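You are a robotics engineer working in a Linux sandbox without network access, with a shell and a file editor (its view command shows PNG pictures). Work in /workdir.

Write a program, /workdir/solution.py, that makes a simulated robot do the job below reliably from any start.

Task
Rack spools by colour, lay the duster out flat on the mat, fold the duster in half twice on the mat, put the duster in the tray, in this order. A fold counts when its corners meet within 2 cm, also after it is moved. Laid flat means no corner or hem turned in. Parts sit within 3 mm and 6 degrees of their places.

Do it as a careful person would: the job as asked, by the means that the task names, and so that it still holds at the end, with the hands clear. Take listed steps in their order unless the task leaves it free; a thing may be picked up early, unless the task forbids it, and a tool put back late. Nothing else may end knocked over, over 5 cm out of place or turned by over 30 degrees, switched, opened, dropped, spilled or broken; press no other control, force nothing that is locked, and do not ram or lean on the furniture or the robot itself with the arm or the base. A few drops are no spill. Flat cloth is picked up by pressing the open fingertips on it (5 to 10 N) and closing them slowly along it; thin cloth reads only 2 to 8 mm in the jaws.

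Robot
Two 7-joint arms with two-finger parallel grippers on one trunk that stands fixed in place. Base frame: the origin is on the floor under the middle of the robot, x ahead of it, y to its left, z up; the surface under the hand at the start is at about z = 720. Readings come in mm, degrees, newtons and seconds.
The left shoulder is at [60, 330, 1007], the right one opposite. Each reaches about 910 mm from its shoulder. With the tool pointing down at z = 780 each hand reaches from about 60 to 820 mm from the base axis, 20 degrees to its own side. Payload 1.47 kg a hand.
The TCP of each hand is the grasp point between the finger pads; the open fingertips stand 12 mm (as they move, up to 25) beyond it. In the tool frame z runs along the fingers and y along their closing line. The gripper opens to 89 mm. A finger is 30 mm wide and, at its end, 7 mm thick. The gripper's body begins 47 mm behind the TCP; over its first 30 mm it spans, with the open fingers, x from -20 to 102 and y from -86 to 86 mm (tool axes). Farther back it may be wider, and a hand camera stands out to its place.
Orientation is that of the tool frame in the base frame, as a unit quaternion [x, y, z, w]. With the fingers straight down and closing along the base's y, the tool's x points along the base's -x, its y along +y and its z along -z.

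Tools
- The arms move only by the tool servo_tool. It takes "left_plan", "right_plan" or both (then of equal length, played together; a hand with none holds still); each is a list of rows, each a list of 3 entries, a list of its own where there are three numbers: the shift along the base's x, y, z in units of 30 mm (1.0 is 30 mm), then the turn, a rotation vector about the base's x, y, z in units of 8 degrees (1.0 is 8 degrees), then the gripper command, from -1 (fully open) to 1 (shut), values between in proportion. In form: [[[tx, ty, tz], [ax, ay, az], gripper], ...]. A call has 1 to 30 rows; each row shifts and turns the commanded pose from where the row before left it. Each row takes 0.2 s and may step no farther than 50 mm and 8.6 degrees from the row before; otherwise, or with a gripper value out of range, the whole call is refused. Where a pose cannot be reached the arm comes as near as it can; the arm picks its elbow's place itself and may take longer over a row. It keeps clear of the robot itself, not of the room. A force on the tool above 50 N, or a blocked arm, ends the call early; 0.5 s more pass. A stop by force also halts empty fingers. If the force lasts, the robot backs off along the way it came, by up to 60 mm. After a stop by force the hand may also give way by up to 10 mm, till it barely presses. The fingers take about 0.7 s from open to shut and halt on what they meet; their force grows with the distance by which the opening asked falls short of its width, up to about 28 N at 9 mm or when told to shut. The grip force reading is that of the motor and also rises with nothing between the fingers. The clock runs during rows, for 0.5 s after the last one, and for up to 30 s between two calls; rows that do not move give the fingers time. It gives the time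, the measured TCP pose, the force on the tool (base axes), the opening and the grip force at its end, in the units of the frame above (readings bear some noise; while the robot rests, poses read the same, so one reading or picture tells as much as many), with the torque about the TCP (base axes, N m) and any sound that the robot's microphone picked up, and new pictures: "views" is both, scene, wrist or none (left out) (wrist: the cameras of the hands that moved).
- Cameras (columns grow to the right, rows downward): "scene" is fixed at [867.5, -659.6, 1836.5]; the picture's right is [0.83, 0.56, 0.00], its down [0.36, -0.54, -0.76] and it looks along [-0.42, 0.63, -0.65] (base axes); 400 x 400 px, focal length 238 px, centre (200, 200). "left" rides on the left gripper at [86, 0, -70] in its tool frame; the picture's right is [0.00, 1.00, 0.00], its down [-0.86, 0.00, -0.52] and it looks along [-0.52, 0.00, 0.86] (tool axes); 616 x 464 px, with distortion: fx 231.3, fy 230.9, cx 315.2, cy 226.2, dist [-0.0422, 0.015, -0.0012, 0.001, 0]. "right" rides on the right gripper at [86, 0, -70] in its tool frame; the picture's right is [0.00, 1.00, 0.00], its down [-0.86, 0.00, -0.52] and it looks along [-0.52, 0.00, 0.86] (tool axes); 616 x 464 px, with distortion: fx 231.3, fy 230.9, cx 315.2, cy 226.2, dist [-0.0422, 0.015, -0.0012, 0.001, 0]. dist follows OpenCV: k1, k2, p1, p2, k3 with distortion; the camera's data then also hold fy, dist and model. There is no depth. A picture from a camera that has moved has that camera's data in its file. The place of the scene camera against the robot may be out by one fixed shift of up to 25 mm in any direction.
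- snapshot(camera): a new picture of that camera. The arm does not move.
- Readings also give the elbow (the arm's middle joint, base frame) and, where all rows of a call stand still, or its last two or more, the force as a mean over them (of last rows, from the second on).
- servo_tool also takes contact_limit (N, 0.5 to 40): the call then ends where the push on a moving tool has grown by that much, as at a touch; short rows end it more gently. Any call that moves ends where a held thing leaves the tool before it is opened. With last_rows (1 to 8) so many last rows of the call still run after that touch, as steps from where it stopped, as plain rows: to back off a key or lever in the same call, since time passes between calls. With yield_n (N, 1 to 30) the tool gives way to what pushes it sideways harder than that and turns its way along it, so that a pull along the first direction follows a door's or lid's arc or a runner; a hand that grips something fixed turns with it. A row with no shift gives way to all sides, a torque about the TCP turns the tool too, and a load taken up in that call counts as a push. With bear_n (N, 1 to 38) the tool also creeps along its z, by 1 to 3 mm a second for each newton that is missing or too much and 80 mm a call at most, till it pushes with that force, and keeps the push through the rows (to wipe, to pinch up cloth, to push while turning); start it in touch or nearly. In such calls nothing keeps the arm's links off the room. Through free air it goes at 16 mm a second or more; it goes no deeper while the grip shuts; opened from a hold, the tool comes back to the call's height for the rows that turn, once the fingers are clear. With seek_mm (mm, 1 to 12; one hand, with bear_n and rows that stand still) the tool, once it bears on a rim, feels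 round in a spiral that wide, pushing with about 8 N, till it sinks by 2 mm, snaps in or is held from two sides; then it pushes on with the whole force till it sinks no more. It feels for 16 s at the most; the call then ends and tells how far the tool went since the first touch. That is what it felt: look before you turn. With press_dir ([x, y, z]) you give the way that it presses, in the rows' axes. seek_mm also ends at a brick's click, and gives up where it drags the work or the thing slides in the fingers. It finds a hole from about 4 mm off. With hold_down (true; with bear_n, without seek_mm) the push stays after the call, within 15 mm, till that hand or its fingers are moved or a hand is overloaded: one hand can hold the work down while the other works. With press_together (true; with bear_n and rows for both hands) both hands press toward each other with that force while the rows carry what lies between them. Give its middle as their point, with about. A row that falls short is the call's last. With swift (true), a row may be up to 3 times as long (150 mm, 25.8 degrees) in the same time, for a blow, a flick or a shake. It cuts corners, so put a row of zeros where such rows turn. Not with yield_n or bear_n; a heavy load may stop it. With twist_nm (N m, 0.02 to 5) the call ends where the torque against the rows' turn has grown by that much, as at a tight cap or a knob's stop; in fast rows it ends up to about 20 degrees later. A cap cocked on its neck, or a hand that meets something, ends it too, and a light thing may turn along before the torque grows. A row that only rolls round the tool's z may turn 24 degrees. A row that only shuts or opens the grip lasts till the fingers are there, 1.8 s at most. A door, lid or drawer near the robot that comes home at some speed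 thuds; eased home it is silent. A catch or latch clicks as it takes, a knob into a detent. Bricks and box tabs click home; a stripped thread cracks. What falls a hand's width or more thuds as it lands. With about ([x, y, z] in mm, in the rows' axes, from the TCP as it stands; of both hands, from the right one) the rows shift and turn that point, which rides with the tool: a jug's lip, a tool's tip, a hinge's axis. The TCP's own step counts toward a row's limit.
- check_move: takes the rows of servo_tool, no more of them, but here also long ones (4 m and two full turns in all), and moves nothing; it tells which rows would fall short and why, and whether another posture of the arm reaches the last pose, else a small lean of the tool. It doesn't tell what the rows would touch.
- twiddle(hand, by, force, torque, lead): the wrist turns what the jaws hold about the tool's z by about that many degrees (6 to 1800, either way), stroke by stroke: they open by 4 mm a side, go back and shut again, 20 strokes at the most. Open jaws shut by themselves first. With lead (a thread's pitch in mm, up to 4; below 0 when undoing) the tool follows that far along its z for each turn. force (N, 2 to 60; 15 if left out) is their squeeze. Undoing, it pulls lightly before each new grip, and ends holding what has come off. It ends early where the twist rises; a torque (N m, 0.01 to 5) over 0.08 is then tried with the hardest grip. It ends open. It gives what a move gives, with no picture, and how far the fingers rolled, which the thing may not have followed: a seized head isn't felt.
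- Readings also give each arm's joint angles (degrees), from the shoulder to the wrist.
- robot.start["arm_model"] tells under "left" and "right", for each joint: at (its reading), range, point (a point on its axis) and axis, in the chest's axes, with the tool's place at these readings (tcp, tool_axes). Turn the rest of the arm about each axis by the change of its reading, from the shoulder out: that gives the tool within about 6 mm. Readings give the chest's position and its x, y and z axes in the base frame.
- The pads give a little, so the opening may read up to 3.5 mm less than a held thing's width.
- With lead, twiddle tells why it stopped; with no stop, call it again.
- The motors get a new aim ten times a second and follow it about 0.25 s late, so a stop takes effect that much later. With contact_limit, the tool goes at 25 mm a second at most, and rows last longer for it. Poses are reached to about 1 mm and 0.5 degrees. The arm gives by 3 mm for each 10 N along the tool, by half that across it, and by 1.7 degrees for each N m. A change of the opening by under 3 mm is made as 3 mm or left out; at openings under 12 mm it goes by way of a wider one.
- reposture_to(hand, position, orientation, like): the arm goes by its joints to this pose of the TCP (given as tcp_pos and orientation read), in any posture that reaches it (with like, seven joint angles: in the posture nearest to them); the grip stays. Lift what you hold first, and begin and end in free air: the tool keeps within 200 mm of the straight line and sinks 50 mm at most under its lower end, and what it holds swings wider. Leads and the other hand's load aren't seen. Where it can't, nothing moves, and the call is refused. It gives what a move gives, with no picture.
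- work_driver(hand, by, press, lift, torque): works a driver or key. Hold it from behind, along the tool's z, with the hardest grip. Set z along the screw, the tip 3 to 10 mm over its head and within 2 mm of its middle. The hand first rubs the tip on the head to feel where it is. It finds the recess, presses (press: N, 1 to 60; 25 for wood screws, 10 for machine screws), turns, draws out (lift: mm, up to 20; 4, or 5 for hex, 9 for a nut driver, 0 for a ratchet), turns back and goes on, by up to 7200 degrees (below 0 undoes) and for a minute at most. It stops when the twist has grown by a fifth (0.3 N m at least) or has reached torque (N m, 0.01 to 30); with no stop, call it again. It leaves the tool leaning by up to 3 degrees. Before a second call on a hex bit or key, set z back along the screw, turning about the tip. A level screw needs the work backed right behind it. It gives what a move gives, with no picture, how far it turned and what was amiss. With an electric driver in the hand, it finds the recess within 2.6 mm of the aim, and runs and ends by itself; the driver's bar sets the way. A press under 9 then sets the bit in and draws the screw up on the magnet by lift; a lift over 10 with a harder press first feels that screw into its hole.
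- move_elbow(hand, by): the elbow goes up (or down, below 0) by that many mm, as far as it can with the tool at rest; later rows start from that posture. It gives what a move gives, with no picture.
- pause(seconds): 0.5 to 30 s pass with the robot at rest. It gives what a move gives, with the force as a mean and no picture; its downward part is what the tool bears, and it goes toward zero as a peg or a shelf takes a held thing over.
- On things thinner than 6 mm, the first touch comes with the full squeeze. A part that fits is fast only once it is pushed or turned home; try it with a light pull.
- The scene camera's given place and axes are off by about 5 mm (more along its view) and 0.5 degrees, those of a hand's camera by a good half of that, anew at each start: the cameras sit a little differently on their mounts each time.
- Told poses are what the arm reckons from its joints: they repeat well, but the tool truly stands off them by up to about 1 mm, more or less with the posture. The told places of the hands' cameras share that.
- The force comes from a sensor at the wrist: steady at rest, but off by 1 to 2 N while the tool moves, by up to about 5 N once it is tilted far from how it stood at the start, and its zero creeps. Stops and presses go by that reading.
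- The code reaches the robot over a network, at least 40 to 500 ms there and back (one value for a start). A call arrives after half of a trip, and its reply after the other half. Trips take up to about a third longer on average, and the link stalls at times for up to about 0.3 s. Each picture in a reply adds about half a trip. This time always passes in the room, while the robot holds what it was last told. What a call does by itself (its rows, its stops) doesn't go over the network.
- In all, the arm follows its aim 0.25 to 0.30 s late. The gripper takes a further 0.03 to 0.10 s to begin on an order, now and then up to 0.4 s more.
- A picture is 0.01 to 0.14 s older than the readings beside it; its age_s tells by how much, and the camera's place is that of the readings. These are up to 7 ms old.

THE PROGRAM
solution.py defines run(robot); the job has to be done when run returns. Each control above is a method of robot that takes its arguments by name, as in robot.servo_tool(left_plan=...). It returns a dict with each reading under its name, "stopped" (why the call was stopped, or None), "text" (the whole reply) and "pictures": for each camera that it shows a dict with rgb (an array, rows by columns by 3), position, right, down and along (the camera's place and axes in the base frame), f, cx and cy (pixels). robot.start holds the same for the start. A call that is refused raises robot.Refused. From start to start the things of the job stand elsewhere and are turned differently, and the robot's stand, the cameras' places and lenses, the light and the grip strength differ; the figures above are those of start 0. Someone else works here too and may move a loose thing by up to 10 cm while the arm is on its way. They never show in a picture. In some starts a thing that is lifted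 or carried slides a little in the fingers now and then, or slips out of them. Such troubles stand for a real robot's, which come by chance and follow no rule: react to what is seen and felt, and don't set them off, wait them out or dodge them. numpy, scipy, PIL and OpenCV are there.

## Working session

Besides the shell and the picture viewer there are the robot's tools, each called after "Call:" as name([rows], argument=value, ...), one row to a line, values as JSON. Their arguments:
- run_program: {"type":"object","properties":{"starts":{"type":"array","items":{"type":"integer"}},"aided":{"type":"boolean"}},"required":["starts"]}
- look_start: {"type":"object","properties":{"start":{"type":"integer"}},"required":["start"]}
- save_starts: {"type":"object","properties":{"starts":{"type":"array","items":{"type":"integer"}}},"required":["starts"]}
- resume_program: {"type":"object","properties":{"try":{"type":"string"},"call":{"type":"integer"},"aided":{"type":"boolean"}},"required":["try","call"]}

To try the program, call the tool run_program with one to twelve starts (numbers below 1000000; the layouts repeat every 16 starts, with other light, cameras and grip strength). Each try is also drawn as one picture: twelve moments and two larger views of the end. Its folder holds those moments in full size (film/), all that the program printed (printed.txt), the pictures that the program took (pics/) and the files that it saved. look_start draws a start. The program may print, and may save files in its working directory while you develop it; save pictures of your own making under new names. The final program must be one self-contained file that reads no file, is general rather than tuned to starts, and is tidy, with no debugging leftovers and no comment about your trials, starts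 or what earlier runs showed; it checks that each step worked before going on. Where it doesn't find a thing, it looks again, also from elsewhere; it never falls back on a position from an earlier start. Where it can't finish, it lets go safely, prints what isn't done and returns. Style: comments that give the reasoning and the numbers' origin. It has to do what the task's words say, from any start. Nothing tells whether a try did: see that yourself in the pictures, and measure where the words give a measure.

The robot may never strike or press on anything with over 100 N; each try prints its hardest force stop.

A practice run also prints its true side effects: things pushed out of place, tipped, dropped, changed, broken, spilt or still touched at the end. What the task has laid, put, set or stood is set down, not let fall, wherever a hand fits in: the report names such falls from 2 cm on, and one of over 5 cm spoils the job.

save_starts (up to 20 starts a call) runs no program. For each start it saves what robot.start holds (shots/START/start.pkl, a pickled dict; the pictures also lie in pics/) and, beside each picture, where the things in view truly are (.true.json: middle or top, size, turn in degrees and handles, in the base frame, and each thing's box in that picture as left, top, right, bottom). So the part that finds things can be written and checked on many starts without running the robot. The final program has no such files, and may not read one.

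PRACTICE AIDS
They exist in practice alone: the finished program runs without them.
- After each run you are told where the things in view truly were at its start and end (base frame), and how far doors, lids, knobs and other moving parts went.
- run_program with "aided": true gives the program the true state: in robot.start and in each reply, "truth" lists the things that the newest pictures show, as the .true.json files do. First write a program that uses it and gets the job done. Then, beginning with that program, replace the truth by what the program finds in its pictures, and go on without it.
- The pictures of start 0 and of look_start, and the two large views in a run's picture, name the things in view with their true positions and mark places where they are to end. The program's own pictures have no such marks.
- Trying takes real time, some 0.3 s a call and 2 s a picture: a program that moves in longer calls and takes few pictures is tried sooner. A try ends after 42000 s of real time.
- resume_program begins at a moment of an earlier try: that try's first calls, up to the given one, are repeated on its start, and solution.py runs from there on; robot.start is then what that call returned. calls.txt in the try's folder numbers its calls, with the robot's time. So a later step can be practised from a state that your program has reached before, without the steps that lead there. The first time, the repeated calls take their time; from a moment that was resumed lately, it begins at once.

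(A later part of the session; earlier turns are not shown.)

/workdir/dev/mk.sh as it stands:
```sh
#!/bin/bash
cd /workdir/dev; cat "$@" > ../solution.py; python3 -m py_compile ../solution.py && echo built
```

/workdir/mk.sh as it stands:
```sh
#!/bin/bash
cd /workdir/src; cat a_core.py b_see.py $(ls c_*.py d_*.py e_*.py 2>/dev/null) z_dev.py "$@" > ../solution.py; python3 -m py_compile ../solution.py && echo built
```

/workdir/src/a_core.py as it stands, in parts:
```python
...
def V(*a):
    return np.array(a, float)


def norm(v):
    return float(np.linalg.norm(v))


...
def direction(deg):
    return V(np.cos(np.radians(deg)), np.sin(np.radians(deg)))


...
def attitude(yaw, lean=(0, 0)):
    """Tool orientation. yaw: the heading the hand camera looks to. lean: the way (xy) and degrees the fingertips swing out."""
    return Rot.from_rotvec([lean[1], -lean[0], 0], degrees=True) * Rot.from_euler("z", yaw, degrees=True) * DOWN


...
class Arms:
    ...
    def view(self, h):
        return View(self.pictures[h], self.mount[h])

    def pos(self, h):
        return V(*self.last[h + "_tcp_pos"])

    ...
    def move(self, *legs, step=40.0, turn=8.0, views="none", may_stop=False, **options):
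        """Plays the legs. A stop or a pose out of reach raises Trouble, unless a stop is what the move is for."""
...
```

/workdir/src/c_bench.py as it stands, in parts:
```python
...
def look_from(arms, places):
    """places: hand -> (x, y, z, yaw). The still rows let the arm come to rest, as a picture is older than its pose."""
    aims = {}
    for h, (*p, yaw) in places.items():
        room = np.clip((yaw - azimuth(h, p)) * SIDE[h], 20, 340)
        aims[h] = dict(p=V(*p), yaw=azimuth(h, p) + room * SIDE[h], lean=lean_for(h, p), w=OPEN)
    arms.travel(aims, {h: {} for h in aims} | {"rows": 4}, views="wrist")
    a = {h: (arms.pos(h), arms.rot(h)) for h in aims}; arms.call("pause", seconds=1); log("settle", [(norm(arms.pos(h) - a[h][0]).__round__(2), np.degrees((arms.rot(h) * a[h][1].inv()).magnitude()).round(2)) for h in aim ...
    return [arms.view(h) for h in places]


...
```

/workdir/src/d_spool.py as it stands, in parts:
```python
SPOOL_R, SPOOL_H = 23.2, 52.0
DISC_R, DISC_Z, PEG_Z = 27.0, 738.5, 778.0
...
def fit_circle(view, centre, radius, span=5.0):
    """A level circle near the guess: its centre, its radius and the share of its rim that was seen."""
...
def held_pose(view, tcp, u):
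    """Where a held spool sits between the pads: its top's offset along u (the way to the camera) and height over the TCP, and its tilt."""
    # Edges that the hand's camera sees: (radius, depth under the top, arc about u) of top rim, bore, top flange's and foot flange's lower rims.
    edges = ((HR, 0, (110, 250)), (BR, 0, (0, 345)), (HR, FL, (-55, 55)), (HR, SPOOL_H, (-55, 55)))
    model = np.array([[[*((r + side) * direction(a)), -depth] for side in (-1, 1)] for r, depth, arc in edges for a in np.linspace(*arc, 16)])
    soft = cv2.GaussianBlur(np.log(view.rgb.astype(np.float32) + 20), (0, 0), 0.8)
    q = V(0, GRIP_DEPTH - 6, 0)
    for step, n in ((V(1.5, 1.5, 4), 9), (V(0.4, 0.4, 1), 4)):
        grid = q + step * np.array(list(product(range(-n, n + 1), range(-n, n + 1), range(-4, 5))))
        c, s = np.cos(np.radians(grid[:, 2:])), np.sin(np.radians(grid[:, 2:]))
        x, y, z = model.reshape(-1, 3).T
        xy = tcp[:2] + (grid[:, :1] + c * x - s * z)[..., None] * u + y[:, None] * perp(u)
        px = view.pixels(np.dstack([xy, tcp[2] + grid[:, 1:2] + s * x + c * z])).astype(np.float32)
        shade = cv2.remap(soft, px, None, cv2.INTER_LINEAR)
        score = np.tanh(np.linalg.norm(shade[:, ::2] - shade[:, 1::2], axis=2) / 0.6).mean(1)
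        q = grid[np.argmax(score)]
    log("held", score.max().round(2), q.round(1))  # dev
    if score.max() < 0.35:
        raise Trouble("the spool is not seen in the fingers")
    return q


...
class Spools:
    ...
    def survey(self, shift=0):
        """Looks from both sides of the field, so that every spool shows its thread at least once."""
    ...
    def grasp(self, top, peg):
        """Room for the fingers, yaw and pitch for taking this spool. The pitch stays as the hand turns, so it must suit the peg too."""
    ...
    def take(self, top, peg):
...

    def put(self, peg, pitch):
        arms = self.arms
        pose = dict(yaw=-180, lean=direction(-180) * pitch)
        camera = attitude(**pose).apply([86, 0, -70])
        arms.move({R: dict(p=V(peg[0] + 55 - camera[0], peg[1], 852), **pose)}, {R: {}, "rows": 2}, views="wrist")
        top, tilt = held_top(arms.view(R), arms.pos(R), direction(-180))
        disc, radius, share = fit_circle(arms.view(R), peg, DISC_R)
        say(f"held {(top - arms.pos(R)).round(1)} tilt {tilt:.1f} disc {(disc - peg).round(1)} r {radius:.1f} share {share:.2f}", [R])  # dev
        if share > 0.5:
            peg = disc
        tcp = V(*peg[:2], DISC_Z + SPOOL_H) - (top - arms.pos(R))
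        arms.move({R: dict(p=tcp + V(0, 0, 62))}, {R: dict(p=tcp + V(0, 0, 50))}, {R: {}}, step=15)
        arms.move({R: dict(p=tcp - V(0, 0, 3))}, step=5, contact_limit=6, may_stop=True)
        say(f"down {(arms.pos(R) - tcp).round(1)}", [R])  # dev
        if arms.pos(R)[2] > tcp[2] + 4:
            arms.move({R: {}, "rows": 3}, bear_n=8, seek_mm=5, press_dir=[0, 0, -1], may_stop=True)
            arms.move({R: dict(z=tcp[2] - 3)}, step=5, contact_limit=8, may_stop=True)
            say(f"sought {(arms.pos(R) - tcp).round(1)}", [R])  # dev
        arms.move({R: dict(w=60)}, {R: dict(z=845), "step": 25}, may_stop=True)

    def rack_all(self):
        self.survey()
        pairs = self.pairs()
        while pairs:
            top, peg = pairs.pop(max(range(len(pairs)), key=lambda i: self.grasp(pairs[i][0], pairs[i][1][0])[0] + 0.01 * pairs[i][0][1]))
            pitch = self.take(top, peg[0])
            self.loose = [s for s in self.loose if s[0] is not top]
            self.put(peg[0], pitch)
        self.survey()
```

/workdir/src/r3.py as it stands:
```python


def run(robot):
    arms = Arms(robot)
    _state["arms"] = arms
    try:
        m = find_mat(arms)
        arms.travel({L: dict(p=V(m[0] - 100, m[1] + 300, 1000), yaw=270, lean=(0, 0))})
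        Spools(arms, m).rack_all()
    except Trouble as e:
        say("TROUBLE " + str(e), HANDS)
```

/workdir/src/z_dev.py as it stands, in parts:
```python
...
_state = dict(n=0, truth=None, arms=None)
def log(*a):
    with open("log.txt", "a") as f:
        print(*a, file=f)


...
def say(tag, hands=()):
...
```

```bash
cd /workdir; cat src/c_cloth.py src/r1.py src/r2.py; cat dev/e22.py
```

```text
SIDE_MM = 290.0


class Duster:
    def __init__(self, arms, mat):
        self.arms, self.mat = arms, V(*mat[:2])

    def held(self, h):
        return self.arms.gap(h) > 1.5

    def rise(self):
        low = {h: dict(z=835) for h in HANDS if self.arms.pos(h)[2] < 825}
        if low:
            self.arms.move(low)

    def watch_pose(self, h):
        p = V(*(self.mat + V(-45, 130 * SIDE[h])), 1070)
        return dict(p=p, yaw=azimuth(h, p) + SIDE[h] * max(25, abs(azimuth(h, p))), lean=lean_for(h, p), w=OPEN)

    def survey(self, tag=""):
        self.rise()
        self.arms.travel({h: self.watch_pose(h) for h in HANDS}, views="wrist")
        o = Outline([self.arms.view(h) for h in HANDS], self.mat)
        say_cloth("LOOK " + tag, o)  # dev
        return o

    def pinch(self, spots, w, z=MAT_Z + 1, tries=3):
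        """spots: hand -> (xy, yaw, way to move on after a miss)."""
        arms = self.arms
        spots = dict(spots)
        for k in range(tries):
            def aim(h, height):
                xy, yaw, onward = spots[h]
                xy = xy + onward * k
                return tips_at(xy, height, yaw, lean_for(h, V(*xy, 750), along=direction(yaw), limit=634), w)
            if k == 0:
                arms.travel({h: aim(h, z + 90) for h in spots})
            else:
                arms.move({h: dict(d=V(0, 0, 15)) for h in spots}, {h: dict(w=w) for h in spots}, may_stop=True)
            arms.move({h: aim(h, z + 25) for h in spots}, {h: aim(h, z + 1) for h in spots} | {"step": 8})
            arms.move({h: {} for h in spots} | {"rows": 3}, bear_n=7)
            arms.move({h: {} for h in spots}, {h: dict(w=18) for h in spots} | {"rows": 3}, {h: dict(w=0) for h in spots}, bear_n=7, may_stop=True)
            say(f"pinch w{w}", spots)  # dev
            spots = {h: s for h, s in spots.items() if not self.held(h)}
            if not spots:
                return
            w = min(w + 5, 84)
        raise Trouble("the fingers found no cloth")

    def carry(self, *legs, **options):
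        hands = [h for h in HANDS if any(h in leg for leg in legs) and self.held(h)]
        self.arms.move(*legs, **options)
        if any(self.arms.gap(h) < 0.8 for h in hands):
            raise Trouble("the duster slipped")

    def hold_at(self, h, xy, height, yaw):
        """The aim for shut fingertips at this height over the mat, leaning only as far as the reach needs."""
        lean = lean_for(h, V(*xy, MAT_Z + height + 26))
        return dict(tips_at(xy, MAT_Z + height, yaw, lean, 0))

    def let_go(self, hands=HANDS, away=(0, 0)):
        self.arms.move({h: dict(w=40) for h in hands}, {h: {} for h in hands}, {h: dict(d=V(*away, 40)) for h in hands} | {"step": 15},
                       {h: dict(d=V(0, 0, 50)) for h in hands}, may_stop=True)

    @staticmethod
    def arc(length):
        """(run, height) points that lay a hanging length down so that its end trails and nothing piles up."""
        return [(length * (np.sin(a) + 0.06 * a), 5 + length * np.cos(a) * (1 - 0.25 * np.sin(2 * a))) for a in np.radians(np.arange(0, 91, 15))]

    def tauten(self, most, back):
        """Draws the hands apart until the cloth pulls, then gives some slack again."""
        arms = self.arms
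        u = unit((arms.tips(L) - arms.tips(R)) * [1, 1, 0])
        self.carry({h: dict(d=u * SIDE[h] * most / 2) for h in HANDS} | {"step": 2.5}, contact_limit=2.5, may_stop=True)
        say("taut", HANDS)  # dev
        self.carry({h: dict(d=-u * SIDE[h] * back / 2) for h in HANDS})
        return norm((arms.tips(L) - arms.tips(R))[:2])

    def glance(self, h, tag=""):
        """The outline as one hand sees it while the other keeps hold."""
        if self.arms.pos(h)[2] < 825:
            self.arms.move({h: dict(z=835)})
        p = V(*(self.mat + V(-70, 70 * SIDE[h])), 1030)
        self.arms.travel({h: dict(p=p, yaw=0, lean=lean_for(h, p), w=OPEN)}, views="wrist")
        o = Outline([self.arms.view(h)], self.mat)
        say_cloth(tag, o)  # dev
        return o

    def drag(self, strokes, force=3.0):
        """strokes: hand -> (from, to, yaw). Shut fingertips press lightly and take the top layer along; they slip once it is taut."""
        def aim(h, end, height):
            a, b, yaw = strokes[h]
            far = max((a, b), key=lambda q: norm(q - SHOULDER[h][:2]))
            return tips_at((a, b)[end], MAT_Z + height, yaw, lean_for(h, V(*far, 750), limit=632), 0)
        self.arms.travel({h: aim(h, 0, 90) for h in strokes})
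        self.arms.move({h: aim(h, 0, 25) for h in strokes}, {h: aim(h, 0, 2) for h in strokes} | {"step": 8})
        self.arms.move({h: {} for h in strokes} | {"rows": 3}, {h: dict(d=V(*(s[1] - s[0]), 0)) for h, s in strokes.items()} | {"step": 5}, bear_n=force, contact_limit=12, may_stop=True)
        say("drag", strokes)  # dev
        self.arms.move({h: dict(d=V(0, 0, 90)) for h in strokes})

    def trail(self, tip, inward, z):
        """Hangs the duster from the left hand by one tip and trails it over the mat; gives the far tip, which then is a corner."""
        arms, mat = self.arms, self.mat
        arms.travel({R: dict(p=V(mat[0] - 120, min(mat[1] - 400, -250), 1000), yaw=-90, lean=(0, 0), w=OPEN)})
        spot = tip + inward * 21
        yaw = max((wind(L, heading(inward * s), spot) for s in (1, -1)), key=lambda y: yaw_room(L, y, spot) + (y > 180) * 40)
        self.pinch({L: (spot, yaw, inward * 6)}, 40, z=z)
        start = mat + V(-70, -100)
        lay_yaw = 270 if yaw > 150 else 90
        self.carry({L: dict(z=800), "step": 20}, {L: self.hold_at(L, spot * 0.6 + mat * 0.4, 300, yaw)},
                   {L: self.hold_at(L, start + V(0, 40), 420, lay_yaw)})
        self.carry(*[{L: self.hold_at(L, start + V(0, run), height, lay_yaw)} for run, height in self.arc(350)], step=30)
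        o = self.glance(R, "trail")
        tip = max(o.polygon, key=lambda c: norm(c - arms.tips(L)[:2]) - 0.6 * max(o.wedge(c, 25)[1], 90))
        say(f"tip {tip.round()} angle {o.wedge(tip)[1]:.0f} length {norm(tip - arms.tips(L)[:2]):.0f}")  # dev
        return tip, o.wedge(tip)[0], lay_yaw

    def open_up(self, tip, inward):
        arms, mat = self.arms, self.mat
        for k in range(3):
            tip, inward, left_yaw = self.trail(tip, inward, 721 if k == 0 else 724)
            if norm(tip - arms.tips(L)[:2]) > 275:
                break
            self.let_go([L])
        else:
            raise Trouble("the duster stays bunched")
        spot = tip + inward * 22
        self.pinch({R: (spot, wind(R, heading(-inward), spot), inward * 8)}, 56)
        span = norm((arms.tips(L) - arms.tips(R))[:2]) - 15
        yaw = {L: left_yaw, R: -90}
        def both(x, height):
            return {h: self.hold_at(h, mat + V(x, 35 + SIDE[h] * span / 2), height, yaw[h]) for h in HANDS}
        self.carry({h: dict(d=V(0, -SIDE[h] * 7, 40)) for h in HANDS} | {"step": 20}, both(0, 240), step=30)
        span = self.tauten(max(400 - span, 20), 25)
        self.carry(*[both(80 - run, height) for run, height in self.arc(195)], step=30)
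        self.let_go([R])

        o = self.glance(R, "triangle")
        apex = o.rim[np.argmax(o.rim[:, 0])]
        inward = o.wedge(apex, 70)[0]
        self.drag({R: (apex + inward * 95, apex + inward * 25, 0)})
        o = self.glance(R, "drawn")
        apex = o.rim[np.argmax(o.rim @ -inward)]
        inward = o.wedge(apex)[0]
        spot = apex + inward * 41
        yaw[R] = wind(R, heading(-perp(inward)), spot)
        self.pinch({R: (spot, yaw[R], inward * 4)}, 48)
        edge = (arms.tips(L) - arms.tips(R))[:2]
        middle = (arms.tips(L) + arms.tips(R))[:2] / 2
        span, turn = norm(edge) - 10, 90 - heading(edge)
        def both(xy, height, part, up):
            across = direction(90 - turn * (1 - part))
            at = {h: xy + across * SIDE[h] * span / 2 for h in HANDS}
            base = {L: -perp(across) * 60 * up, R: across * 45 * up}
            yaws = {L: yaw[L] + turn * part, R: yaw[R] + turn * part + 45 * up}
            z = {L: MAT_Z + height, R: MAT_Z + height - 25 * up}
            return {h: tips_at(at[h], z[h], yaws[h], lean_for(h, V(*at[h], z[h] + 26), base=base[h]), 0) for h in HANDS}
        start = mat + V(-130, 15)
        start[0] = max(start[0], 440)
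        self.carry(both(middle, 60, 0, 0.1) | {"step": 20}, both((middle + start) / 2, 200, 0.5, 0.6), both(start + V(40, 0), 310, 1, 1), step=30)
        span = self.tauten(max(280 - span, 20), 10)
        arms.call("snapshot", camera="scene"); say_cloth("hanging")  # dev
        self.carry(*[both(start + V(run, 0), height + 10, 1, height / 270) for run, height in self.arc(255)], step=30)
        self.carry({L: dict(z=arms.pos(L)[2] - 12), R: dict(d=V(-9, 9, -12)), "step": 6})
        self.unpinch(HANDS, 50)

    def unpinch(self, hands, w=56, shift=0):
        """Opens the fingers while they press on the mat, so that they draw the pinched ridge flat again."""
        arms = self.arms
        arms.move({h: {} for h in hands} | {"rows": 3}, bear_n=5)
        say("bear", hands)  # dev
        arms.move({h: dict(w=36, d=shift * 0.6 + V(0, 0, -2.2)) for h in hands} | {"rows": 4}, {h: dict(w=w, d=shift * 0.4 + V(0, 0, -2.3)) for h in hands} | {"rows": 3}, may_stop=True)
        say("unpinch", hands)  # dev
        arms.move({h: dict(d=V(0, 0, 90)) for h in hands}, may_stop=True)

    def stroke(self, o, pair, goal):
        q = o.corners()
        strokes = {}
        for h, i in zip(HANDS, sorted(pair, key=lambda i: -q[i][1])):
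            a = q[i] + o.wedge(q[i])[0] * 22
            b = goal[i] - SQUARE[i] * 15.5
            strokes[h] = (a, b, azimuth(h, a) + SIDE[h] * 25)
        self.drag(strokes)

    def smooth(self):
        last = None
        for k in range(3):
            o = self.survey(f"smooth {k}")
            q = o.corners()
            sides = np.linalg.norm(q - np.roll(q, -1, 0), axis=1)
            size = np.clip([max(sides[0], sides[2]), max(sides[1], sides[3])], 276, 300)
            centre = self.mat + V(0, 10)
            goal = centre + SQUARE * (size / 2 + 2)
            off = centre - q.mean(0)
            if norm(off) > 25 and last is None:
                pair = (0, 3) if off[0] < 0 else (1, 2)
            else:
                pairs = [(0, 2), (1, 3), (0, 3), (1, 2)]
                lack = {p: norm(goal[p[0]] - goal[p[1]]) - norm(q[p[0]] - q[p[1]]) for p in pairs if p != last}
                pair = max(lack, key=lack.get)
            say(f"sides {sides.round()} pair {pair}")  # dev
            self.stroke(o, pair, goal)
            last = pair

    def relay(self, o):
        arms, mat = self.arms, self.mat
        q = o.corners()
        v = unit(q[3] - q[0])
        u = -perp(v)
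        spots = {h: (q[i] + u * 35 - v * SIDE[h] * 13, wind(h, heading(-v * SIDE[h]), q[i]), u * 3) for h, i in ((L, 3), (R, 0))}
        self.pinch(spots, 48)
        span = norm((arms.tips(L) - arms.tips(R))[:2])
        def both(x, height):
            return {h: self.hold_at(h, mat + V(x, 10 + SIDE[h] * span / 2), height, 270 * SIDE[h]) for h in HANDS}
        self.carry({h: dict(d=V(0, 0, 40)) for h in HANDS} | {"step": 20}, both(0, 200), both(130, 280), step=30)
        span = self.tauten(30, 4)
        arms.call("snapshot", camera="scene"); say_cloth("hanging")  # dev
        self.carry(*[both(140 - run, height + 12) for run, height in self.arc(235)], step=30)
        self.carry(both(-100, 3), step=8)
        self.unpinch(HANDS, shift=V(-20, 0, 0))


def run(robot):
    arms = Arms(robot)
    _state["arms"] = arms
    d = truth("duster", robot.start["truth"])[0]
    mat = V(*truth("mat", robot.start["truth"])[0]["top"])
    cloth = Duster(arms, mat)
    try:
        cloth.open_up(V(*d["own_corners"][0][:2]), -direction(55))
        cloth.smooth()
        cloth.survey("end")
    except Trouble as e:
        say("TROUBLE " + str(e), HANDS)


def start_up(robot):
    arms = Arms(robot)
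    _state["arms"] = arms
    arms.call("snapshot", camera="scene")
    mat = V(*truth("mat")[0]["top"])
    return arms, Duster(arms, mat)


def run(robot):
    arms, cloth = start_up(robot)
    try:
        o = cloth.survey()
        q = o.corners()
        if cloth.mat[0] > 620:
            a = (q[0] + q[1]) / 2 + V(0, 26); b = (q[2] + q[3]) / 2 + V(0, -20)
            cloth.drag({R: (a, a + V(0, 45), -10), L: (b, b + V(0, 45), 10)})
        else:
            a = q[0] + V(14, 14); b = q[2] + V(-16, -16)
            cloth.drag({R: (a, a + V(45, 0), -10), L: (b, b + V(45, 0), 10)})
        cloth.relay(cloth.survey())
        cloth.survey("end")
    except Trouble as e:
        say("TROUBLE " + str(e), HANDS)


def fold1(b):
    L, R = HANDS
    c = corners(b, "start", "left")[:, :2]
    u = unit(c[0] - c[1] + c[3] - c[2]); v = V(-u[1], u[0])
    yaw = {L: heading(-v), R: heading(v)}
    nip(b, {L: ((c[0] + c[1]) / 2 - v * 14, yaw[L], (0, 0)), R: ((c[2] + c[3]) / 2 + v * 14, yaw[R], (0, 0))})
    p0 = {h: b.pos(h) for h in HANDS}
    def at(dx, z):
        return {h: dict(p=p0[h] + V(*(u * dx), z)) for h in HANDS}
    b.move([at(0, 120), at(40, 135)], step=20); b.say("top")
    b.move([at(40 - 125 * np.sin(a) - 25 * a, 8 + 125 * np.cos(a)) for a in np.radians(np.arange(15, 91, 15))], step=20); b.say("down")
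    return u, v


def page(b, u, v, tilt, radius, far):
    L, R = HANDS
    C = b.pos(L)[:2] - v * radius
    yaw = b.att(L)[0]
    def at(phi):
        a, t = np.radians(phi), np.radians(tilt)
        out = v * np.cos(a) + u * np.sin(a) * np.cos(t)
        return {L: dict(p=V(*(C + radius * out), 757 + radius * np.sin(a) * np.sin(t)), yaw=yaw - phi)}
    for part in ((15, 30, 45, 60), (75, 90, 105, 120), (135, 150), (165, 180)):
        b.move([at(p) for p in part], step=20, turn=6); b.say(f"phi {part[-1]}", [L])
        corners(b, "turn", R)


def run(robot):
    b = Bot(robot)
    L, R = HANDS
    mat = V(600, 25, 723)
    u, v = fold1(b)
    b.move([{R: dict(w=30)}, {R: {}}, {R: dict(d=V(*(-u * 35), 0))}, {R: dict(d=V(0, 0, 80))}], step=15)
    fast(b, {R: dict(p=V(600, -260, 880), yaw=-265, lean=(0, 10), w=89)})
    corners(b, "fold1", R)
    page(b, u, v, 25, 124, 0)
    b.move([{L: dict(w=30)}, {L: {}}, {L: dict(d=V(*(-u * 35), 0))}, {L: dict(d=V(0, 0, 80))}], step=15)
    look(b, mat, "fold2")
```

```bash
cd /workdir; cat dev/off.py dev/top.py dev/seq.sh dev/crop.py dev/mont.py; ls runs | tail -12; cat runs/047_start*/log.txt | head -40
```

```text
import json,pickle,glob,os,sys
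for f in ['a_core.py','b_see.py']+sorted(os.path.basename(x) for x in glob.glob('/workdir/src/[cde]_*.py')): exec(open('/workdir/src/'+f).read())
def say(*a,**k): pass
def log(*a): pass
def say_cloth(*a,**k): pass
def load(path):
    path=path[:-4] if path.endswith('.png') else path
    d=json.load(open(path+'.json')); d['rgb']=cv2.imread(path+'.png')[:,:,::-1].copy()
    m=d.get('mount',np.zeros(6)); lg=os.path.dirname(path)+'/log.txt'
    if os.path.exists(lg) and 'scene' not in path:
        c=[l for l in open(lg) if l.startswith('calibration')]
        if c: m=np.array(eval(c[0][12:c[0].index(']')+1])[:12]).reshape(2,6)[int('right' in path)]
    v=View(d,m); v.truth=d.get('truth'); v.d=d; return v
def tr(v,name): return [t for t in (v.truth or []) if t['name']==name]
MATS=[(600,25),(550,-25),(650,-75),(500,-25),(500,25),(600,75),(550,225),(500,25),(600,25),(600,-25),(600,-125),(550,25),(600,-25),(550,75),(600,-75),(500,-25)]
def mat_of(run): return V(*MATS[int(run.rstrip('/').split('start')[-1].split('/')[0])%16])
def show(tiles,cols,name='a'):
    H=max(t.shape[0] for t in tiles); W=max(t.shape[1] for t in tiles); T=[]
    for t in tiles:
        if t.ndim==2: t=np.dstack([t]*3)
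        c=np.zeros((H,W,3),np.uint8); c[:t.shape[0],:t.shape[1]]=t; T.append(c)
    while len(T)%cols: T.append(np.zeros((H,W,3),np.uint8))
    cv2.imwrite(f'/workdir/dev/v/{name}.png',np.vstack([np.hstack(T[i:i+cols]) for i in range(0,len(T),cols)])[:,:,::-1])
def mark(im,pl,p,col=(255,0,0),txt=None,r=3):
    c=tuple(int(round(x)) for x in pl.cell(p)); cv2.circle(im,c,r,col,1)
    if txt is not None: cv2.putText(im,str(txt),(c[0]+4,c[1]-3),0,.4,col,1)
exec(open('/workdir/dev/off.py').read())
# top.py cols scale files : top views around the mat
cols,sc=int(sys.argv[1]),float(sys.argv[2])
T=[]
for f in sys.argv[3:]:
    v=load(f); d=tr(v,'duster'); m=mat_of(os.path.dirname(f))
    pl=Plan(m+V(0,25),(230,245),724,sc); im=pl.draw(v)[0]
    s=os.path.dirname(f).split('start')[-1]+' '+os.path.basename(f)[1:4]
    if d:
        d=d[0]
        for i,c in enumerate(d['own_corners']): mark(im,pl,v.on_plane(v.pixels(c),724)[0],txt=f'{i}')
        s+=f" {d['lies_open']} t{d['top_z']-723:.0f}"
    cv2.putText(im,s,(3,im.shape[0]-6),0,.45,(255,255,255),1)
    T.append(im)
show(T,cols)
#!/bin/bash
# seq.sh run scale nright nleft starts... : last right-only glances and last left-camera top views per start
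r=$1; sc=$2; nr=$3; n=$4; shift 4; F=""
for s in "$@"; do d=runs/${r}_start$s
g=$(for x in $d/p*_right.png; do [ -e ${x/right/left} ] || echo $x; done | tail -n $nr)
f="$g $(ls $d/p*_left.png 2>/dev/null | tail -n $n)"; c=$(echo $f | wc -w); l=$(echo $f | awk '{print $NF}'); for i in $(seq $c $((n+nr-1))); do f="$f $l"; done; F="$F $f"; done
python3 dev/top.py $((n+nr)) $sc $F
import sys,cv2,numpy as np,os
# crop.py cols x0 y0 x1 y1 scale files   (wrist pictures are turned upright)
cols=int(sys.argv[1]); x0,y0,x1,y1=map(int,sys.argv[2:6]); k=float(sys.argv[6]); T=[]
for f in sys.argv[7:]:
    im=cv2.resize(cv2.imread(f)[y0:y1,x0:x1],None,fx=k,fy=k,interpolation=cv2.INTER_CUBIC)
    if 'scene' not in f: im=im[::-1,::-1].copy()
    cv2.putText(im,os.path.basename(f)[:4],(3,14),0,.45,(0,0,255),1); T.append(im)
while len(T)%cols: T.append(T[0]*0)
cv2.imwrite('/workdir/dev/v/a.png',np.vstack([np.hstack(T[i:i+cols]) for i in range(0,len(T),cols)]))
import sys,cv2,numpy as np,glob,os
# mont.py out cols scale files...
out,cols,sc=sys.argv[1],int(sys.argv[2]),float(sys.argv[3])
fs=sys.argv[4:]
W,H=int(616*sc),int(464*sc)
t=[]
for f in fs:
    im=cv2.imread(f); k=min(W/im.shape[1],H/im.shape[0]); im=cv2.resize(im,None,fx=k,fy=k,interpolation=cv2.INTER_AREA if k<1 else cv2.INTER_CUBIC)
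    c=np.zeros((H,W,3),np.uint8); c[:min(H,im.shape[0]),:min(W,im.shape[1])]=im[:H,:W]
    p=f.split('/')
    cv2.putText(c,(p[1][:14]+' ' if len(p)>2 else '')+os.path.basename(f)[:-4],(3,H-6),0,.45,(0,255,255),1); t.append(c)
while len(t)%cols: t.append(np.zeros((H,W,3),np.uint8))
cv2.imwrite('/workdir/dev/v/'+out+'.png',np.vstack([np.hstack(t[i:i+cols]) for i in range(0,len(t),cols)]))
045_start2
045_start3
045_start6
045_start9
046_start17
046_start18
046_start22
046_start26
046_start27
046_start29
047_start18
047_start27
settle [(0.0, np.float64(0.0)), (0.1, np.float64(0.0))]
settle [(0.14, np.float64(0.0)), (0.1, np.float64(0.0))]
settle [(0.1, np.float64(0.0)), (0.14, np.float64(0.0))]
calibration [2.48, 1.98, 3.03, 0.04, -0.18, 0.28, -0.42, 1.08, 0.82, -0.01, -0.02, 0.02, 649.26, -75.44, 0.05, 179.84] [102, 114, 95, 94, 82, 81] [0.27 0.64]
settle [(0.0, np.float64(0.0))]
settle [(0.0, np.float64(0.0))]
[12 t=34] survey loose 6 racked 0 pegs 6
[13 t=36] take room 20 moved 0.7 [ 757.4 -403.6  772. ] | r [757, -404, 836] y-210 l14,-8 F[0.1, -0.2, 0.1] g62.4
[15 t=43] shut | r [757, -404, 757] y-210 l14,-8 F[0.0, -0.1, 0.3] g44.9
[17 t=48] TROUBLE the spool is not seen in the fingers | l [549, 225, 1000] y270 l0,-0 F[0.2, 0.2, 0.2] g88.8 | r [800, -305, 853] y-180 l16,-0 F[0.2, -0.2, -0.4] g44.9
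settle [(0.1, np.float64(0.0)), (0.0, np.float64(0.0))]
settle [(0.0, np.float64(0.11)), (0.14, np.float64(0.0))]
settle [(0.14, np.float64(0.0)), (0.14, np.float64(0.0))]
calibration [-0.13, -0.23, 9.62, 0.24, -0.21, -0.41, 0.28, 2.55, 1.98, 0.12, -0.08, 0.04, 551.17, 23.83, 0.01, 180.23] [136, 136, 77, 95, 69, 83] [0.24 0.55]
settle [(0.0, np.float64(0.0))]
settle [(0.0, np.float64(0.0))]
[12 t=29] survey loose 6 racked 0 pegs 6
[13 t=33] take room 20 moved 0.6 [ 413.9 -292.4  772. ] | r [414, -294, 836] y-120 l-0,0 F[0.1, 0.1, 0.1] g62.0
[15 t=39] shut | r [414, -292, 757] y-120 l-0,0 F[-0.1, 0.1, 0.1] g44.0
[17 t=43] TROUBLE the spool is not seen in the fingers | l [452, 324, 1000] y270 l0,-0 F[0.1, 0.0, 0.0] g88.8 | r [432, -206, 852] y-180 l0,0 F[0.0, 0.4, -0.3] g44.0
```

```bash
cd /workdir; ls runs/047_start18 runs/047_start27; python3 dev/mont.py a 2 1 runs/047_start18/p017_right.png runs/047_start27/p017_right.png; cat runs/047_start18/calls.txt | cut -c1-150 | head -20
```

```text
runs/047_start18:
calls.txt
film
film.png
log.txt
p002_left.json
p002_left.png
p002_right.json
p002_right.png
p004_left.json
p004_left.png
p004_right.json
p004_right.png
p006_left.json
p006_left.png
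p006_right.json
p006_right.png
p009_right.json
p009_right.png
p011_right.json
p011_right.png
p013_right.json
p013_right.png
p017_right.json
p017_right.png
pics
printed.txt
solution.py

runs/047_start27:
calls.txt
film
film.png
log.txt
p002_left.json
p002_left.png
p002_right.json
p002_right.png
p004_left.json
p004_left.png
p004_right.json
p004_right.png
p006_left.json
p006_left.png
p006_right.json
p006_right.png
p009_right.json
p009_right.png
p011_right.json
p011_right.png
p013_right.json
p013_right.png
p017_right.json
p017_right.png
pics
printed.txt
solution.py
1 1.2 s pause
2 6.5 s servo_tool
3 8.7 s pause
4 12.2 s servo_tool
5 14.5 s pause
6 17.5 s servo_tool
7 19.7 s pause
8 21.8 s servo_tool
9 25.6 s servo_tool
10 27.7 s pause
11 31.8 s servo_tool
12 33.8 s pause
13 36.4 s servo_tool
14 40.9 s servo_tool
15 42.9 s servo_tool
16 45.3 s servo_tool
17 48.4 s servo_tool
```

View /workdir/dev/v/a.png

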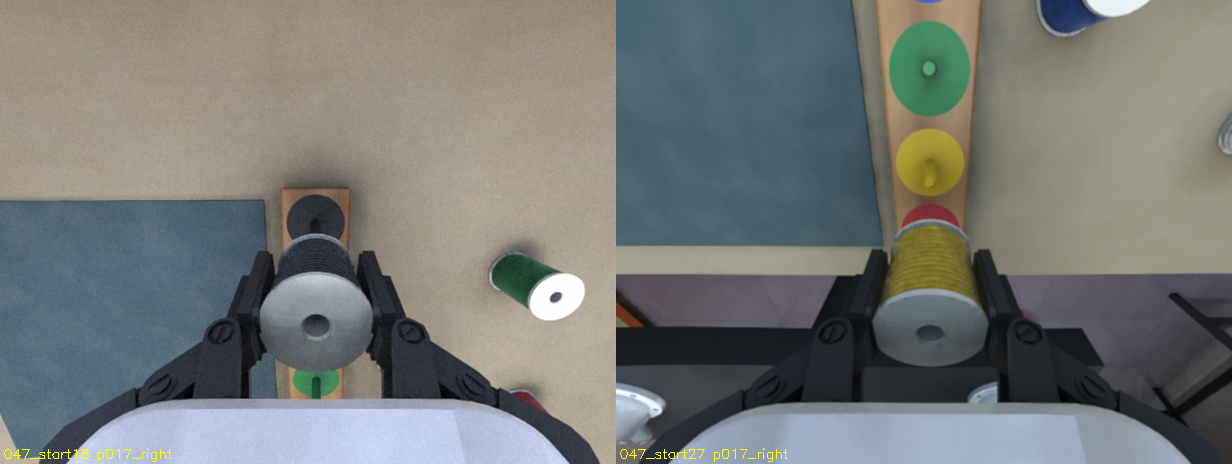

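```bash
cd /workdir; python3 - <<'E'
s=open('src/d_spool.py').read()
s=s.replace("edges = ((HR, 0, (110, 250)), (BR, 0, (0, 345)), (HR, FL, (-55, 55)), (HR, SPOOL_H, (-55, 55)))","edges = ((SPOOL_R, 0, (110, 250)), (5.5, 0, (0, 345)), (SPOOL_R, 3, (-55, 55)), (SPOOL_R, SPOOL_H, (-55, 55)))")
a=s.index("    def put(self"); 
s=s[:a]+'''    def put(self, peg, pitch):
        arms = self.arms
        pose = dict(yaw=-180, lean=direction(-180) * pitch)
        camera = attitude(**pose).apply([86, 0, -70])
        arms.move({R: dict(p=V(peg[0] + 55 - camera[0], peg[1], 852), **pose)}, {R: {}, "rows": 2}, views="wrist")
        ahead, height, tilt = held_pose(arms.view(R), arms.pos(R), direction(0))
        disc, radius, share = fit_circle(arms.view(R), peg, DISC_R)
        say(f"disc {(disc - peg).round(1)} r {radius:.1f} share {share:.2f}", [R])  # dev
        for t in (_state["truth"] or []):  # dev
            if "spool" in t["name"] and norm(V(*t.get("middle", t.get("top"))) - arms.pos(R)) < 45: log("   true", t["name"], (V(*t.get("middle", t.get("top"))) - arms.pos(R)).round(1), {k: v for k, v in t.items() if k not in ("name", "box", "middle", "top", "size")})  # dev
        if share > 0.5:
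            peg = disc
        if abs(ahead) < 2.5 and abs(tilt) < 5:
            ahead, tilt = 0, 0
        tcp = V(peg[0] - ahead, peg[1], DISC_Z + SPOOL_H - height)
        arms.move({R: dict(p=tcp + V(0, 0, 62))}, {R: dict(p=tcp + V(0, 0, 50))}, {R: {}}, step=15)
        arms.move({R: dict(p=tcp - V(0, 0, 4))}, step=5, contact_limit=6, may_stop=True)
        say(f"down {(arms.pos(R) - tcp).round(1)}", [R])  # dev
        if arms.pos(R)[2] > tcp[2] + 6:
            arms.move({R: {}, "rows": 3}, bear_n=8, seek_mm=5, press_dir=[0, 0, -1], may_stop=True)
            arms.move({R: dict(z=tcp[2] - 4)}, step=5, contact_limit=8, may_stop=True)
            say(f"sought {(arms.pos(R) - tcp).round(1)}", [R])  # dev
        arms.move({R: dict(w=60)}, {R: dict(z=845), "step": 25}, may_stop=True)

    def rack_all(self):
        self.survey()
        pairs = self.pairs()
        while pairs:
            top, peg = pairs.pop(max(range(len(pairs)), key=lambda i: self.grasp(pairs[i][0], pairs[i][1][0])[0] + 0.01 * pairs[i][0][1]))
            pitch = self.take(top, peg[0])
            self.loose = [s for s in self.loose if s[0] is not top]
            self.put(peg[0], pitch)
        self.survey()
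'''
open('src/d_spool.py','w').write(s)
s=open('src/c_bench.py').read()
s="\n".join(l for l in s.split("\n") if '"settle"' not in l)
open('src/c_bench.py','w').write(s)
E
./mk.sh r3.py
```

```text
built
```

Call:
run_program(starts=[18,27,3,6], aided=true)

```text
start 18: the program crashed; ended at 38 s after 12 calls; force stops 0; side effects: spool blue is still touched; picture: runs/048_start18/film.png
truly, at the start (base frame, mm): spool middle [562.0, -565.0, 746.0], turned 124.0 degrees; spool middle [540.0, -404.0, 746.0], turned 77.0 degrees; spool middle [751.0, -514.0, 746.0], turned 25.0 degrees; spool middle [634.0, -402.0, 746.0], turned 117.0 degrees; spool middle [551.0, -484.0, 746.0], turned 31.0 degrees; spool middle [758.0, -404.0, 746.0], turned -158.0 degrees; duster middle [507.0, 302.0, 739.0], its own corners [[547.0, 394.0, 721.0], [494.0, 308.0, 721.0], [549.0, 285.0, 727.0], [549.0, 359.0, 721.0]], 28% lying open; mat top [650.0, -75.0, 723.0], turned -90.0 degrees; duster tray top [780.0, 250.0, 724.0], turned -90.0 degrees
truly, at the end (base frame, mm): spool middle [562.0, -565.0, 746.0], turned 124.0 degrees; spool middle [540.0, -404.0, 746.0], turned 77.0 degrees; spool middle [751.0, -514.0, 746.0], turned 25.0 degrees; spool middle [654.0, -305.0, 840.0], turned 73.0 degrees; spool middle [551.0, -484.0, 746.0], turned 31.0 degrees; spool middle [758.0, -404.0, 746.0], turned -158.0 degrees; duster middle [507.0, 302.0, 739.0], its own corners [[547.0, 394.0, 721.0], [494.0, 308.0, 721.0], [549.0, 285.0, 727.0], [549.0, 359.0, 721.0]], 28% lying open; mat top [650.0, -75.0, 723.0], turned -90.0 degrees; duster tray top [780.0, 250.0, 724.0], turned -90.0 degrees; spool rack middle [655.0, -305.0, 749.0], turned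 -90.0 degrees; tray middle [780.0, 250.0, 731.0], turned -90.0 degrees
Traceback (most recent call last):
  File "solution.py", line 940, in run
    Spools(arms, m).rack_all()
    ~~~~~~~~~~~~~~~~~~~~~~~~^^
  File "solution.py", line 867, in rack_all
    self.put(peg[0], pitch)
    ~~~~~~~~^^^^^^^^^^^^^^^
  File "solution.py", line 845, in put
    if "spool" in t["name"] and norm(V(*t.get("middle", t.get("top"))) - arms.pos(R)) < 45: log("   true", t["name"], (V(*t.get("middle", t.get("top"))) - arms.pos(R)).round(1), {k: v for k, v in t.items() if k not in ("name", "box", "middle", "top", "size")})  # dev
                                     ~^^^^^^^^^^^^^^^^^^^^^^^^^^^^^^^^
TypeError: <run_path>.V() argument after * must be an iterable, not NoneType

start 27: the program ran to its end; ended at 24 s after 8 calls; force stops 0; side effects: none; picture: runs/048_start27/film.png
truly, at the start (base frame, mm): spool middle [610.0, -389.0, 746.0], turned -89.0 degrees; spool middle [414.0, -291.0, 746.0], turned -18.0 degrees; spool middle [787.0, -328.0, 746.0], turned 146.0 degrees; spool middle [569.0, -296.0, 746.0], turned -144.0 degrees; spool middle [489.0, -465.0, 746.0], turned -87.0 degrees; spool middle [681.0, -312.0, 746.0], turned 56.0 degrees; duster middle [410.0, 350.0, 736.0], its own corners [[454.0, 450.0, 721.0], [416.0, 365.0, 721.0], [423.0, 323.0, 723.0], [474.0, 393.0, 722.0]], 30% lying open; mat top [550.0, 25.0, 723.0], turned -90.0 degrees; duster tray top [680.0, 350.0, 724.0], turned -90.0 degrees; spool rack middle [555.0, -205.0, 749.0], turned -90.0 degrees; tray middle [680.0, 350.0, 731.0], turned -90.0 degrees
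truly, at the end (base frame, mm): spool middle [610.0, -389.0, 746.0], turned -89.0 degrees; spool middle [364.0, -281.0, 746.0], turned -19.0 degrees; spool middle [787.0, -328.0, 746.0], turned 146.0 degrees; spool middle [569.0, -296.0, 746.0], turned -144.0 degrees; spool middle [489.0, -465.0, 746.0], turned -87.0 degrees; spool middle [681.0, -312.0, 746.0], turned 56.0 degrees; duster middle [410.0, 350.0, 736.0], its own corners [[454.0, 450.0, 721.0], [416.0, 365.0, 721.0], [423.0, 323.0, 723.0], [474.0, 393.0, 722.0]], 30% lying open; mat top [550.0, 25.0, 723.0], turned -90.0 degrees; duster tray top [680.0, 350.0, 724.0], turned -90.0 degrees; spool rack middle [555.0, -205.0, 749.0], turned -90.0 degrees; tray middle [680.0, 350.0, 731.0], turned -90.0 degrees

start 3: the program crashed; ended at 34 s after 12 calls; force stops 0; side effects: spool green is still touched; picture: runs/048_start3/film.png
truly, at the start (base frame, mm): spool middle [563.0, -403.0, 746.0], turned -93.0 degrees; spool middle [347.0, -368.0, 746.0], turned 15.0 degrees; spool middle [748.0, -323.0, 746.0], turned -6.0 degrees; spool middle [472.0, -347.0, 746.0], turned -165.0 degrees; spool middle [420.0, -489.0, 746.0], turned -128.0 degrees; spool middle [665.0, -339.0, 746.0], turned 116.0 degrees; duster middle [406.0, 361.0, 737.0], its own corners [[440.0, 469.0, 721.0], [406.0, 383.0, 720.0], [395.0, 326.0, 755.0], [460.0, 416.0, 721.0]], 24% lying open; mat top [500.0, -25.0, 723.0], turned -90.0 degrees; duster tray top [630.0, 300.0, 724.0], turned -90.0 degrees; tray middle [630.0, 300.0, 731.0], turned -90.0 degrees; blue shorts middle [504.0, -798.0, 740.0], its own corners (two of the hem, then the upper outer ends) [[566.0, -874.0, 751.0], [466.0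, -805.0, 721.0], [569.0, -786.0, 722.0], [542.0, -893.0, 730.0]], the middle of its top edge [614.0, -854.0, 723.0], 25% lying open
truly, at the end (base frame, mm): spool middle [563.0, -403.0, 746.0], turned -93.0 degrees; spool middle [347.0, -368.0, 746.0], turned 15.0 degrees; spool middle [444.0, -255.0, 840.0], turned -51.0 degrees; spool middle [472.0, -347.0, 746.0], turned -165.0 degrees; spool middle [420.0, -489.0, 746.0], turned -128.0 degrees; spool middle [665.0, -339.0, 746.0], turned 116.0 degrees; duster middle [406.0, 361.0, 737.0], its own corners [[440.0, 469.0, 721.0], [406.0, 383.0, 720.0], [395.0, 326.0, 755.0], [460.0, 416.0, 721.0]], 24% lying open; mat top [500.0, -25.0, 723.0], turned -90.0 degrees; duster tray top [630.0, 300.0, 724.0], turned -90.0 degrees; spool rack middle [505.0, -255.0, 749.0], turned -90.0 degrees; tray middle [630.0, 300.0, 731.0], turned -90.0 degrees
Traceback (most recent call last):
  File "solution.py", line 940, in run
    Spools(arms, m).rack_all()
    ~~~~~~~~~~~~~~~~~~~~~~~~^^
  File "solution.py", line 867, in rack_all
    self.put(peg[0], pitch)
    ~~~~~~~~^^^^^^^^^^^^^^^
  File "solution.py", line 845, in put
    if "spool" in t["name"] and norm(V(*t.get("middle", t.get("top"))) - arms.pos(R)) < 45: log("   true", t["name"], (V(*t.get("middle", t.get("top"))) - arms.pos(R)).round(1), {k: v for k, v in t.items() if k not in ("name", "box", "middle", "top", "size")})  # dev
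                                     ~^^^^^^^^^^^^^^^^^^^^^^^^^^^^^^^^
TypeError: <run_path>.V() argument after * must be an iterable, not NoneType

start 6: the program crashed; ended at 33 s after 12 calls; force stops 0; side effects: spool black is still touched; picture: runs/048_start6/film.png
truly, at the start (base frame, mm): spool middle [538.0, -297.0, 746.0], turned 76.0 degrees; spool middle [386.0, -131.0, 746.0], turned 117.0 degrees; spool middle [701.0, -138.0, 746.0], turned -4.0 degrees; spool middle [538.0, -93.0, 746.0], turned -4.0 degrees; spool middle [434.0, -238.0, 746.0], turned 172.0 degrees; spool middle [615.0, -104.0, 746.0], turned -5.0 degrees; duster middle [411.0, 517.0, 736.0], its own corners [[448.0, 635.0, 721.0], [405.0, 545.0, 721.0], [372.0, 500.0, 722.0], [468.0, 520.0, 721.0]], 27% lying open; mat top [550.0, 225.0, 723.0], turned -90.0 degrees; duster tray top [680.0, 550.0, 724.0], turned -90.0 degrees; spool rack middle [555.0, -5.0, 749.0], turned -90.0 degrees; tray middle [680.0, 550.0, 731.0], turned -90.0 degrees
truly, at the end (base frame, mm): spool middle [538.0, -297.0, 746.0], turned 76.0 degrees; spool middle [386.0, -131.0, 746.0], turned 117.0 degrees; spool middle [701.0, -138.0, 746.0], turned -4.0 degrees; spool middle [538.0, -93.0, 746.0], turned -4.0 degrees; spool middle [434.0, -238.0, 746.0], turned 172.0 degrees; spool middle [691.0, -6.0, 840.0], turned -5.0 degrees; duster middle [411.0, 517.0, 736.0], its own corners [[448.0, 635.0, 721.0], [405.0, 545.0, 721.0], [372.0, 500.0, 722.0], [468.0, 520.0, 721.0]], 27% lying open; mat top [550.0, 225.0, 723.0], turned -90.0 degrees; duster tray top [680.0, 550.0, 724.0], turned -90.0 degrees; spool rack middle [555.0, -5.0, 749.0], turned -90.0 degrees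; tray middle [680.0, 550.0, 731.0], turned -90.0 degrees
Traceback (most recent call last):
  File "solution.py", line 940, in run
    Spools(arms, m).rack_all()
    ~~~~~~~~~~~~~~~~~~~~~~~~^^
  File "solution.py", line 867, in rack_all
    self.put(peg[0], pitch)
    ~~~~~~~~^^^^^^^^^^^^^^^
  File "solution.py", line 845, in put
    if "spool" in t["name"] and norm(V(*t.get("middle", t.get("top"))) - arms.pos(R)) < 45: log("   true", t["name"], (V(*t.get("middle", t.get("top"))) - arms.pos(R)).round(1), {k: v for k, v in t.items() if k not in ("name", "box", "middle", "top", "size")})  # dev
                                     ~^^^^^^^^^^^^^^^^^^^^^^^^^^^^^^^^
TypeError: <run_path>.V() argument after * must be an iterable, not NoneType
```

```bash
cd /workdir; for s in 18 27 3 6; do echo == $s; cut -c1-200 runs/048_start$s/log.txt | grep -v "^\[.*shut"; done
```

```text
== 18
calibration [2.48, 2.01, 3.13, 0.04, -0.19, 0.3, -0.5, 0.82, 0.78, -0.02, -0.02, 0.04, 649.27, -75.44, 0.04, 179.79] [102, 114, 95, 94, 82, 81] [0.22 0.54]
[7 t=24] survey loose 6 racked 0 pegs 6
[8 t=27] take room 20 moved 0.7 [ 633.7 -401.2  772. ] | r [633, -402, 836] y-135 l-0,-0 F[-0.1, 0.1, 0.0] g62.4
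held 0.72 [-6.4  9.  -3. ]
[12 t=38] disc [-0.2  1.   0. ] r 26.7 share 1.00 | r [654, -305, 852] y-180 l-0,0 F[-0.2, -0.1, -0.3] g43.9
== 27
calibration [-0.38, -0.29, 9.93, 0.24, -0.19, -0.42, 0.21, 2.5, 2.14, 0.11, -0.05, -0.0, 551.17, 23.95, 0.03, 180.08] [136, 136, 79, 95, 66, 82] [0.23 0.61]
[7 t=20] survey loose 6 racked 0 pegs 6
[8 t=24] TROUBLE the spool has gone from its place | l [451, 323, 1000] y270 l-0,0 F[0.0, 0.1, 0.0] g88.8 | r [415, -293, 836] y-120 l-0,-0 F[-0.1, -0.3, 0.1] g62.0
== 3
calibration [-0.37, 1.87, 1.51, 0.23, -0.07, 0.0, 1.69, 0.91, 3.04, 0.41, 0.06, 0.19, 500.13, -24.22, 0.11, 180.15] [132, 132, 95, 94, 81, 80] [0.2  0.51]
[7 t=21] survey loose 6 racked 0 pegs 6
[8 t=24] take room 20 moved 1.1 [ 746.3 -322.8  772. ] | r [748, -322, 836] y-135 l-0,0 F[-0.2, 0.1, 0.1] g61.9
held 0.8 [-3.8 11.2 -2. ]
[12 t=34] disc [-0.8  0.8  0. ] r 26.6 share 1.00 | r [443, -255, 852] y-180 l0,0 F[-0.3, -0.1, -0.3] g44.5
== 6
calibration [1.32, -0.7, 2.9, 0.11, -0.19, 0.27, -3.23, 3.15, 5.28, 0.11, -0.13, 0.04, 548.98, 224.84, -0.22, 180.19] [136, 107, 94, 95, 82, 83] [0.24 0.61]
[7 t=21] survey loose 6 racked 0 pegs 6
[8 t=24] take room 20 moved 1.3 [ 612.8 -103.   772. ] | r [613, -104, 836] y-180 l8,-0 F[0.0, 0.1, -0.2] g61.6
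held 0.86 [-2.3 12.3 -3. ]
[12 t=32] disc [-0.1  1.6  0. ] r 26.9 share 1.00 | r [689, -5, 852] y-180 l8,0 F[-0.4, -0.1, -0.6] g44.8
```

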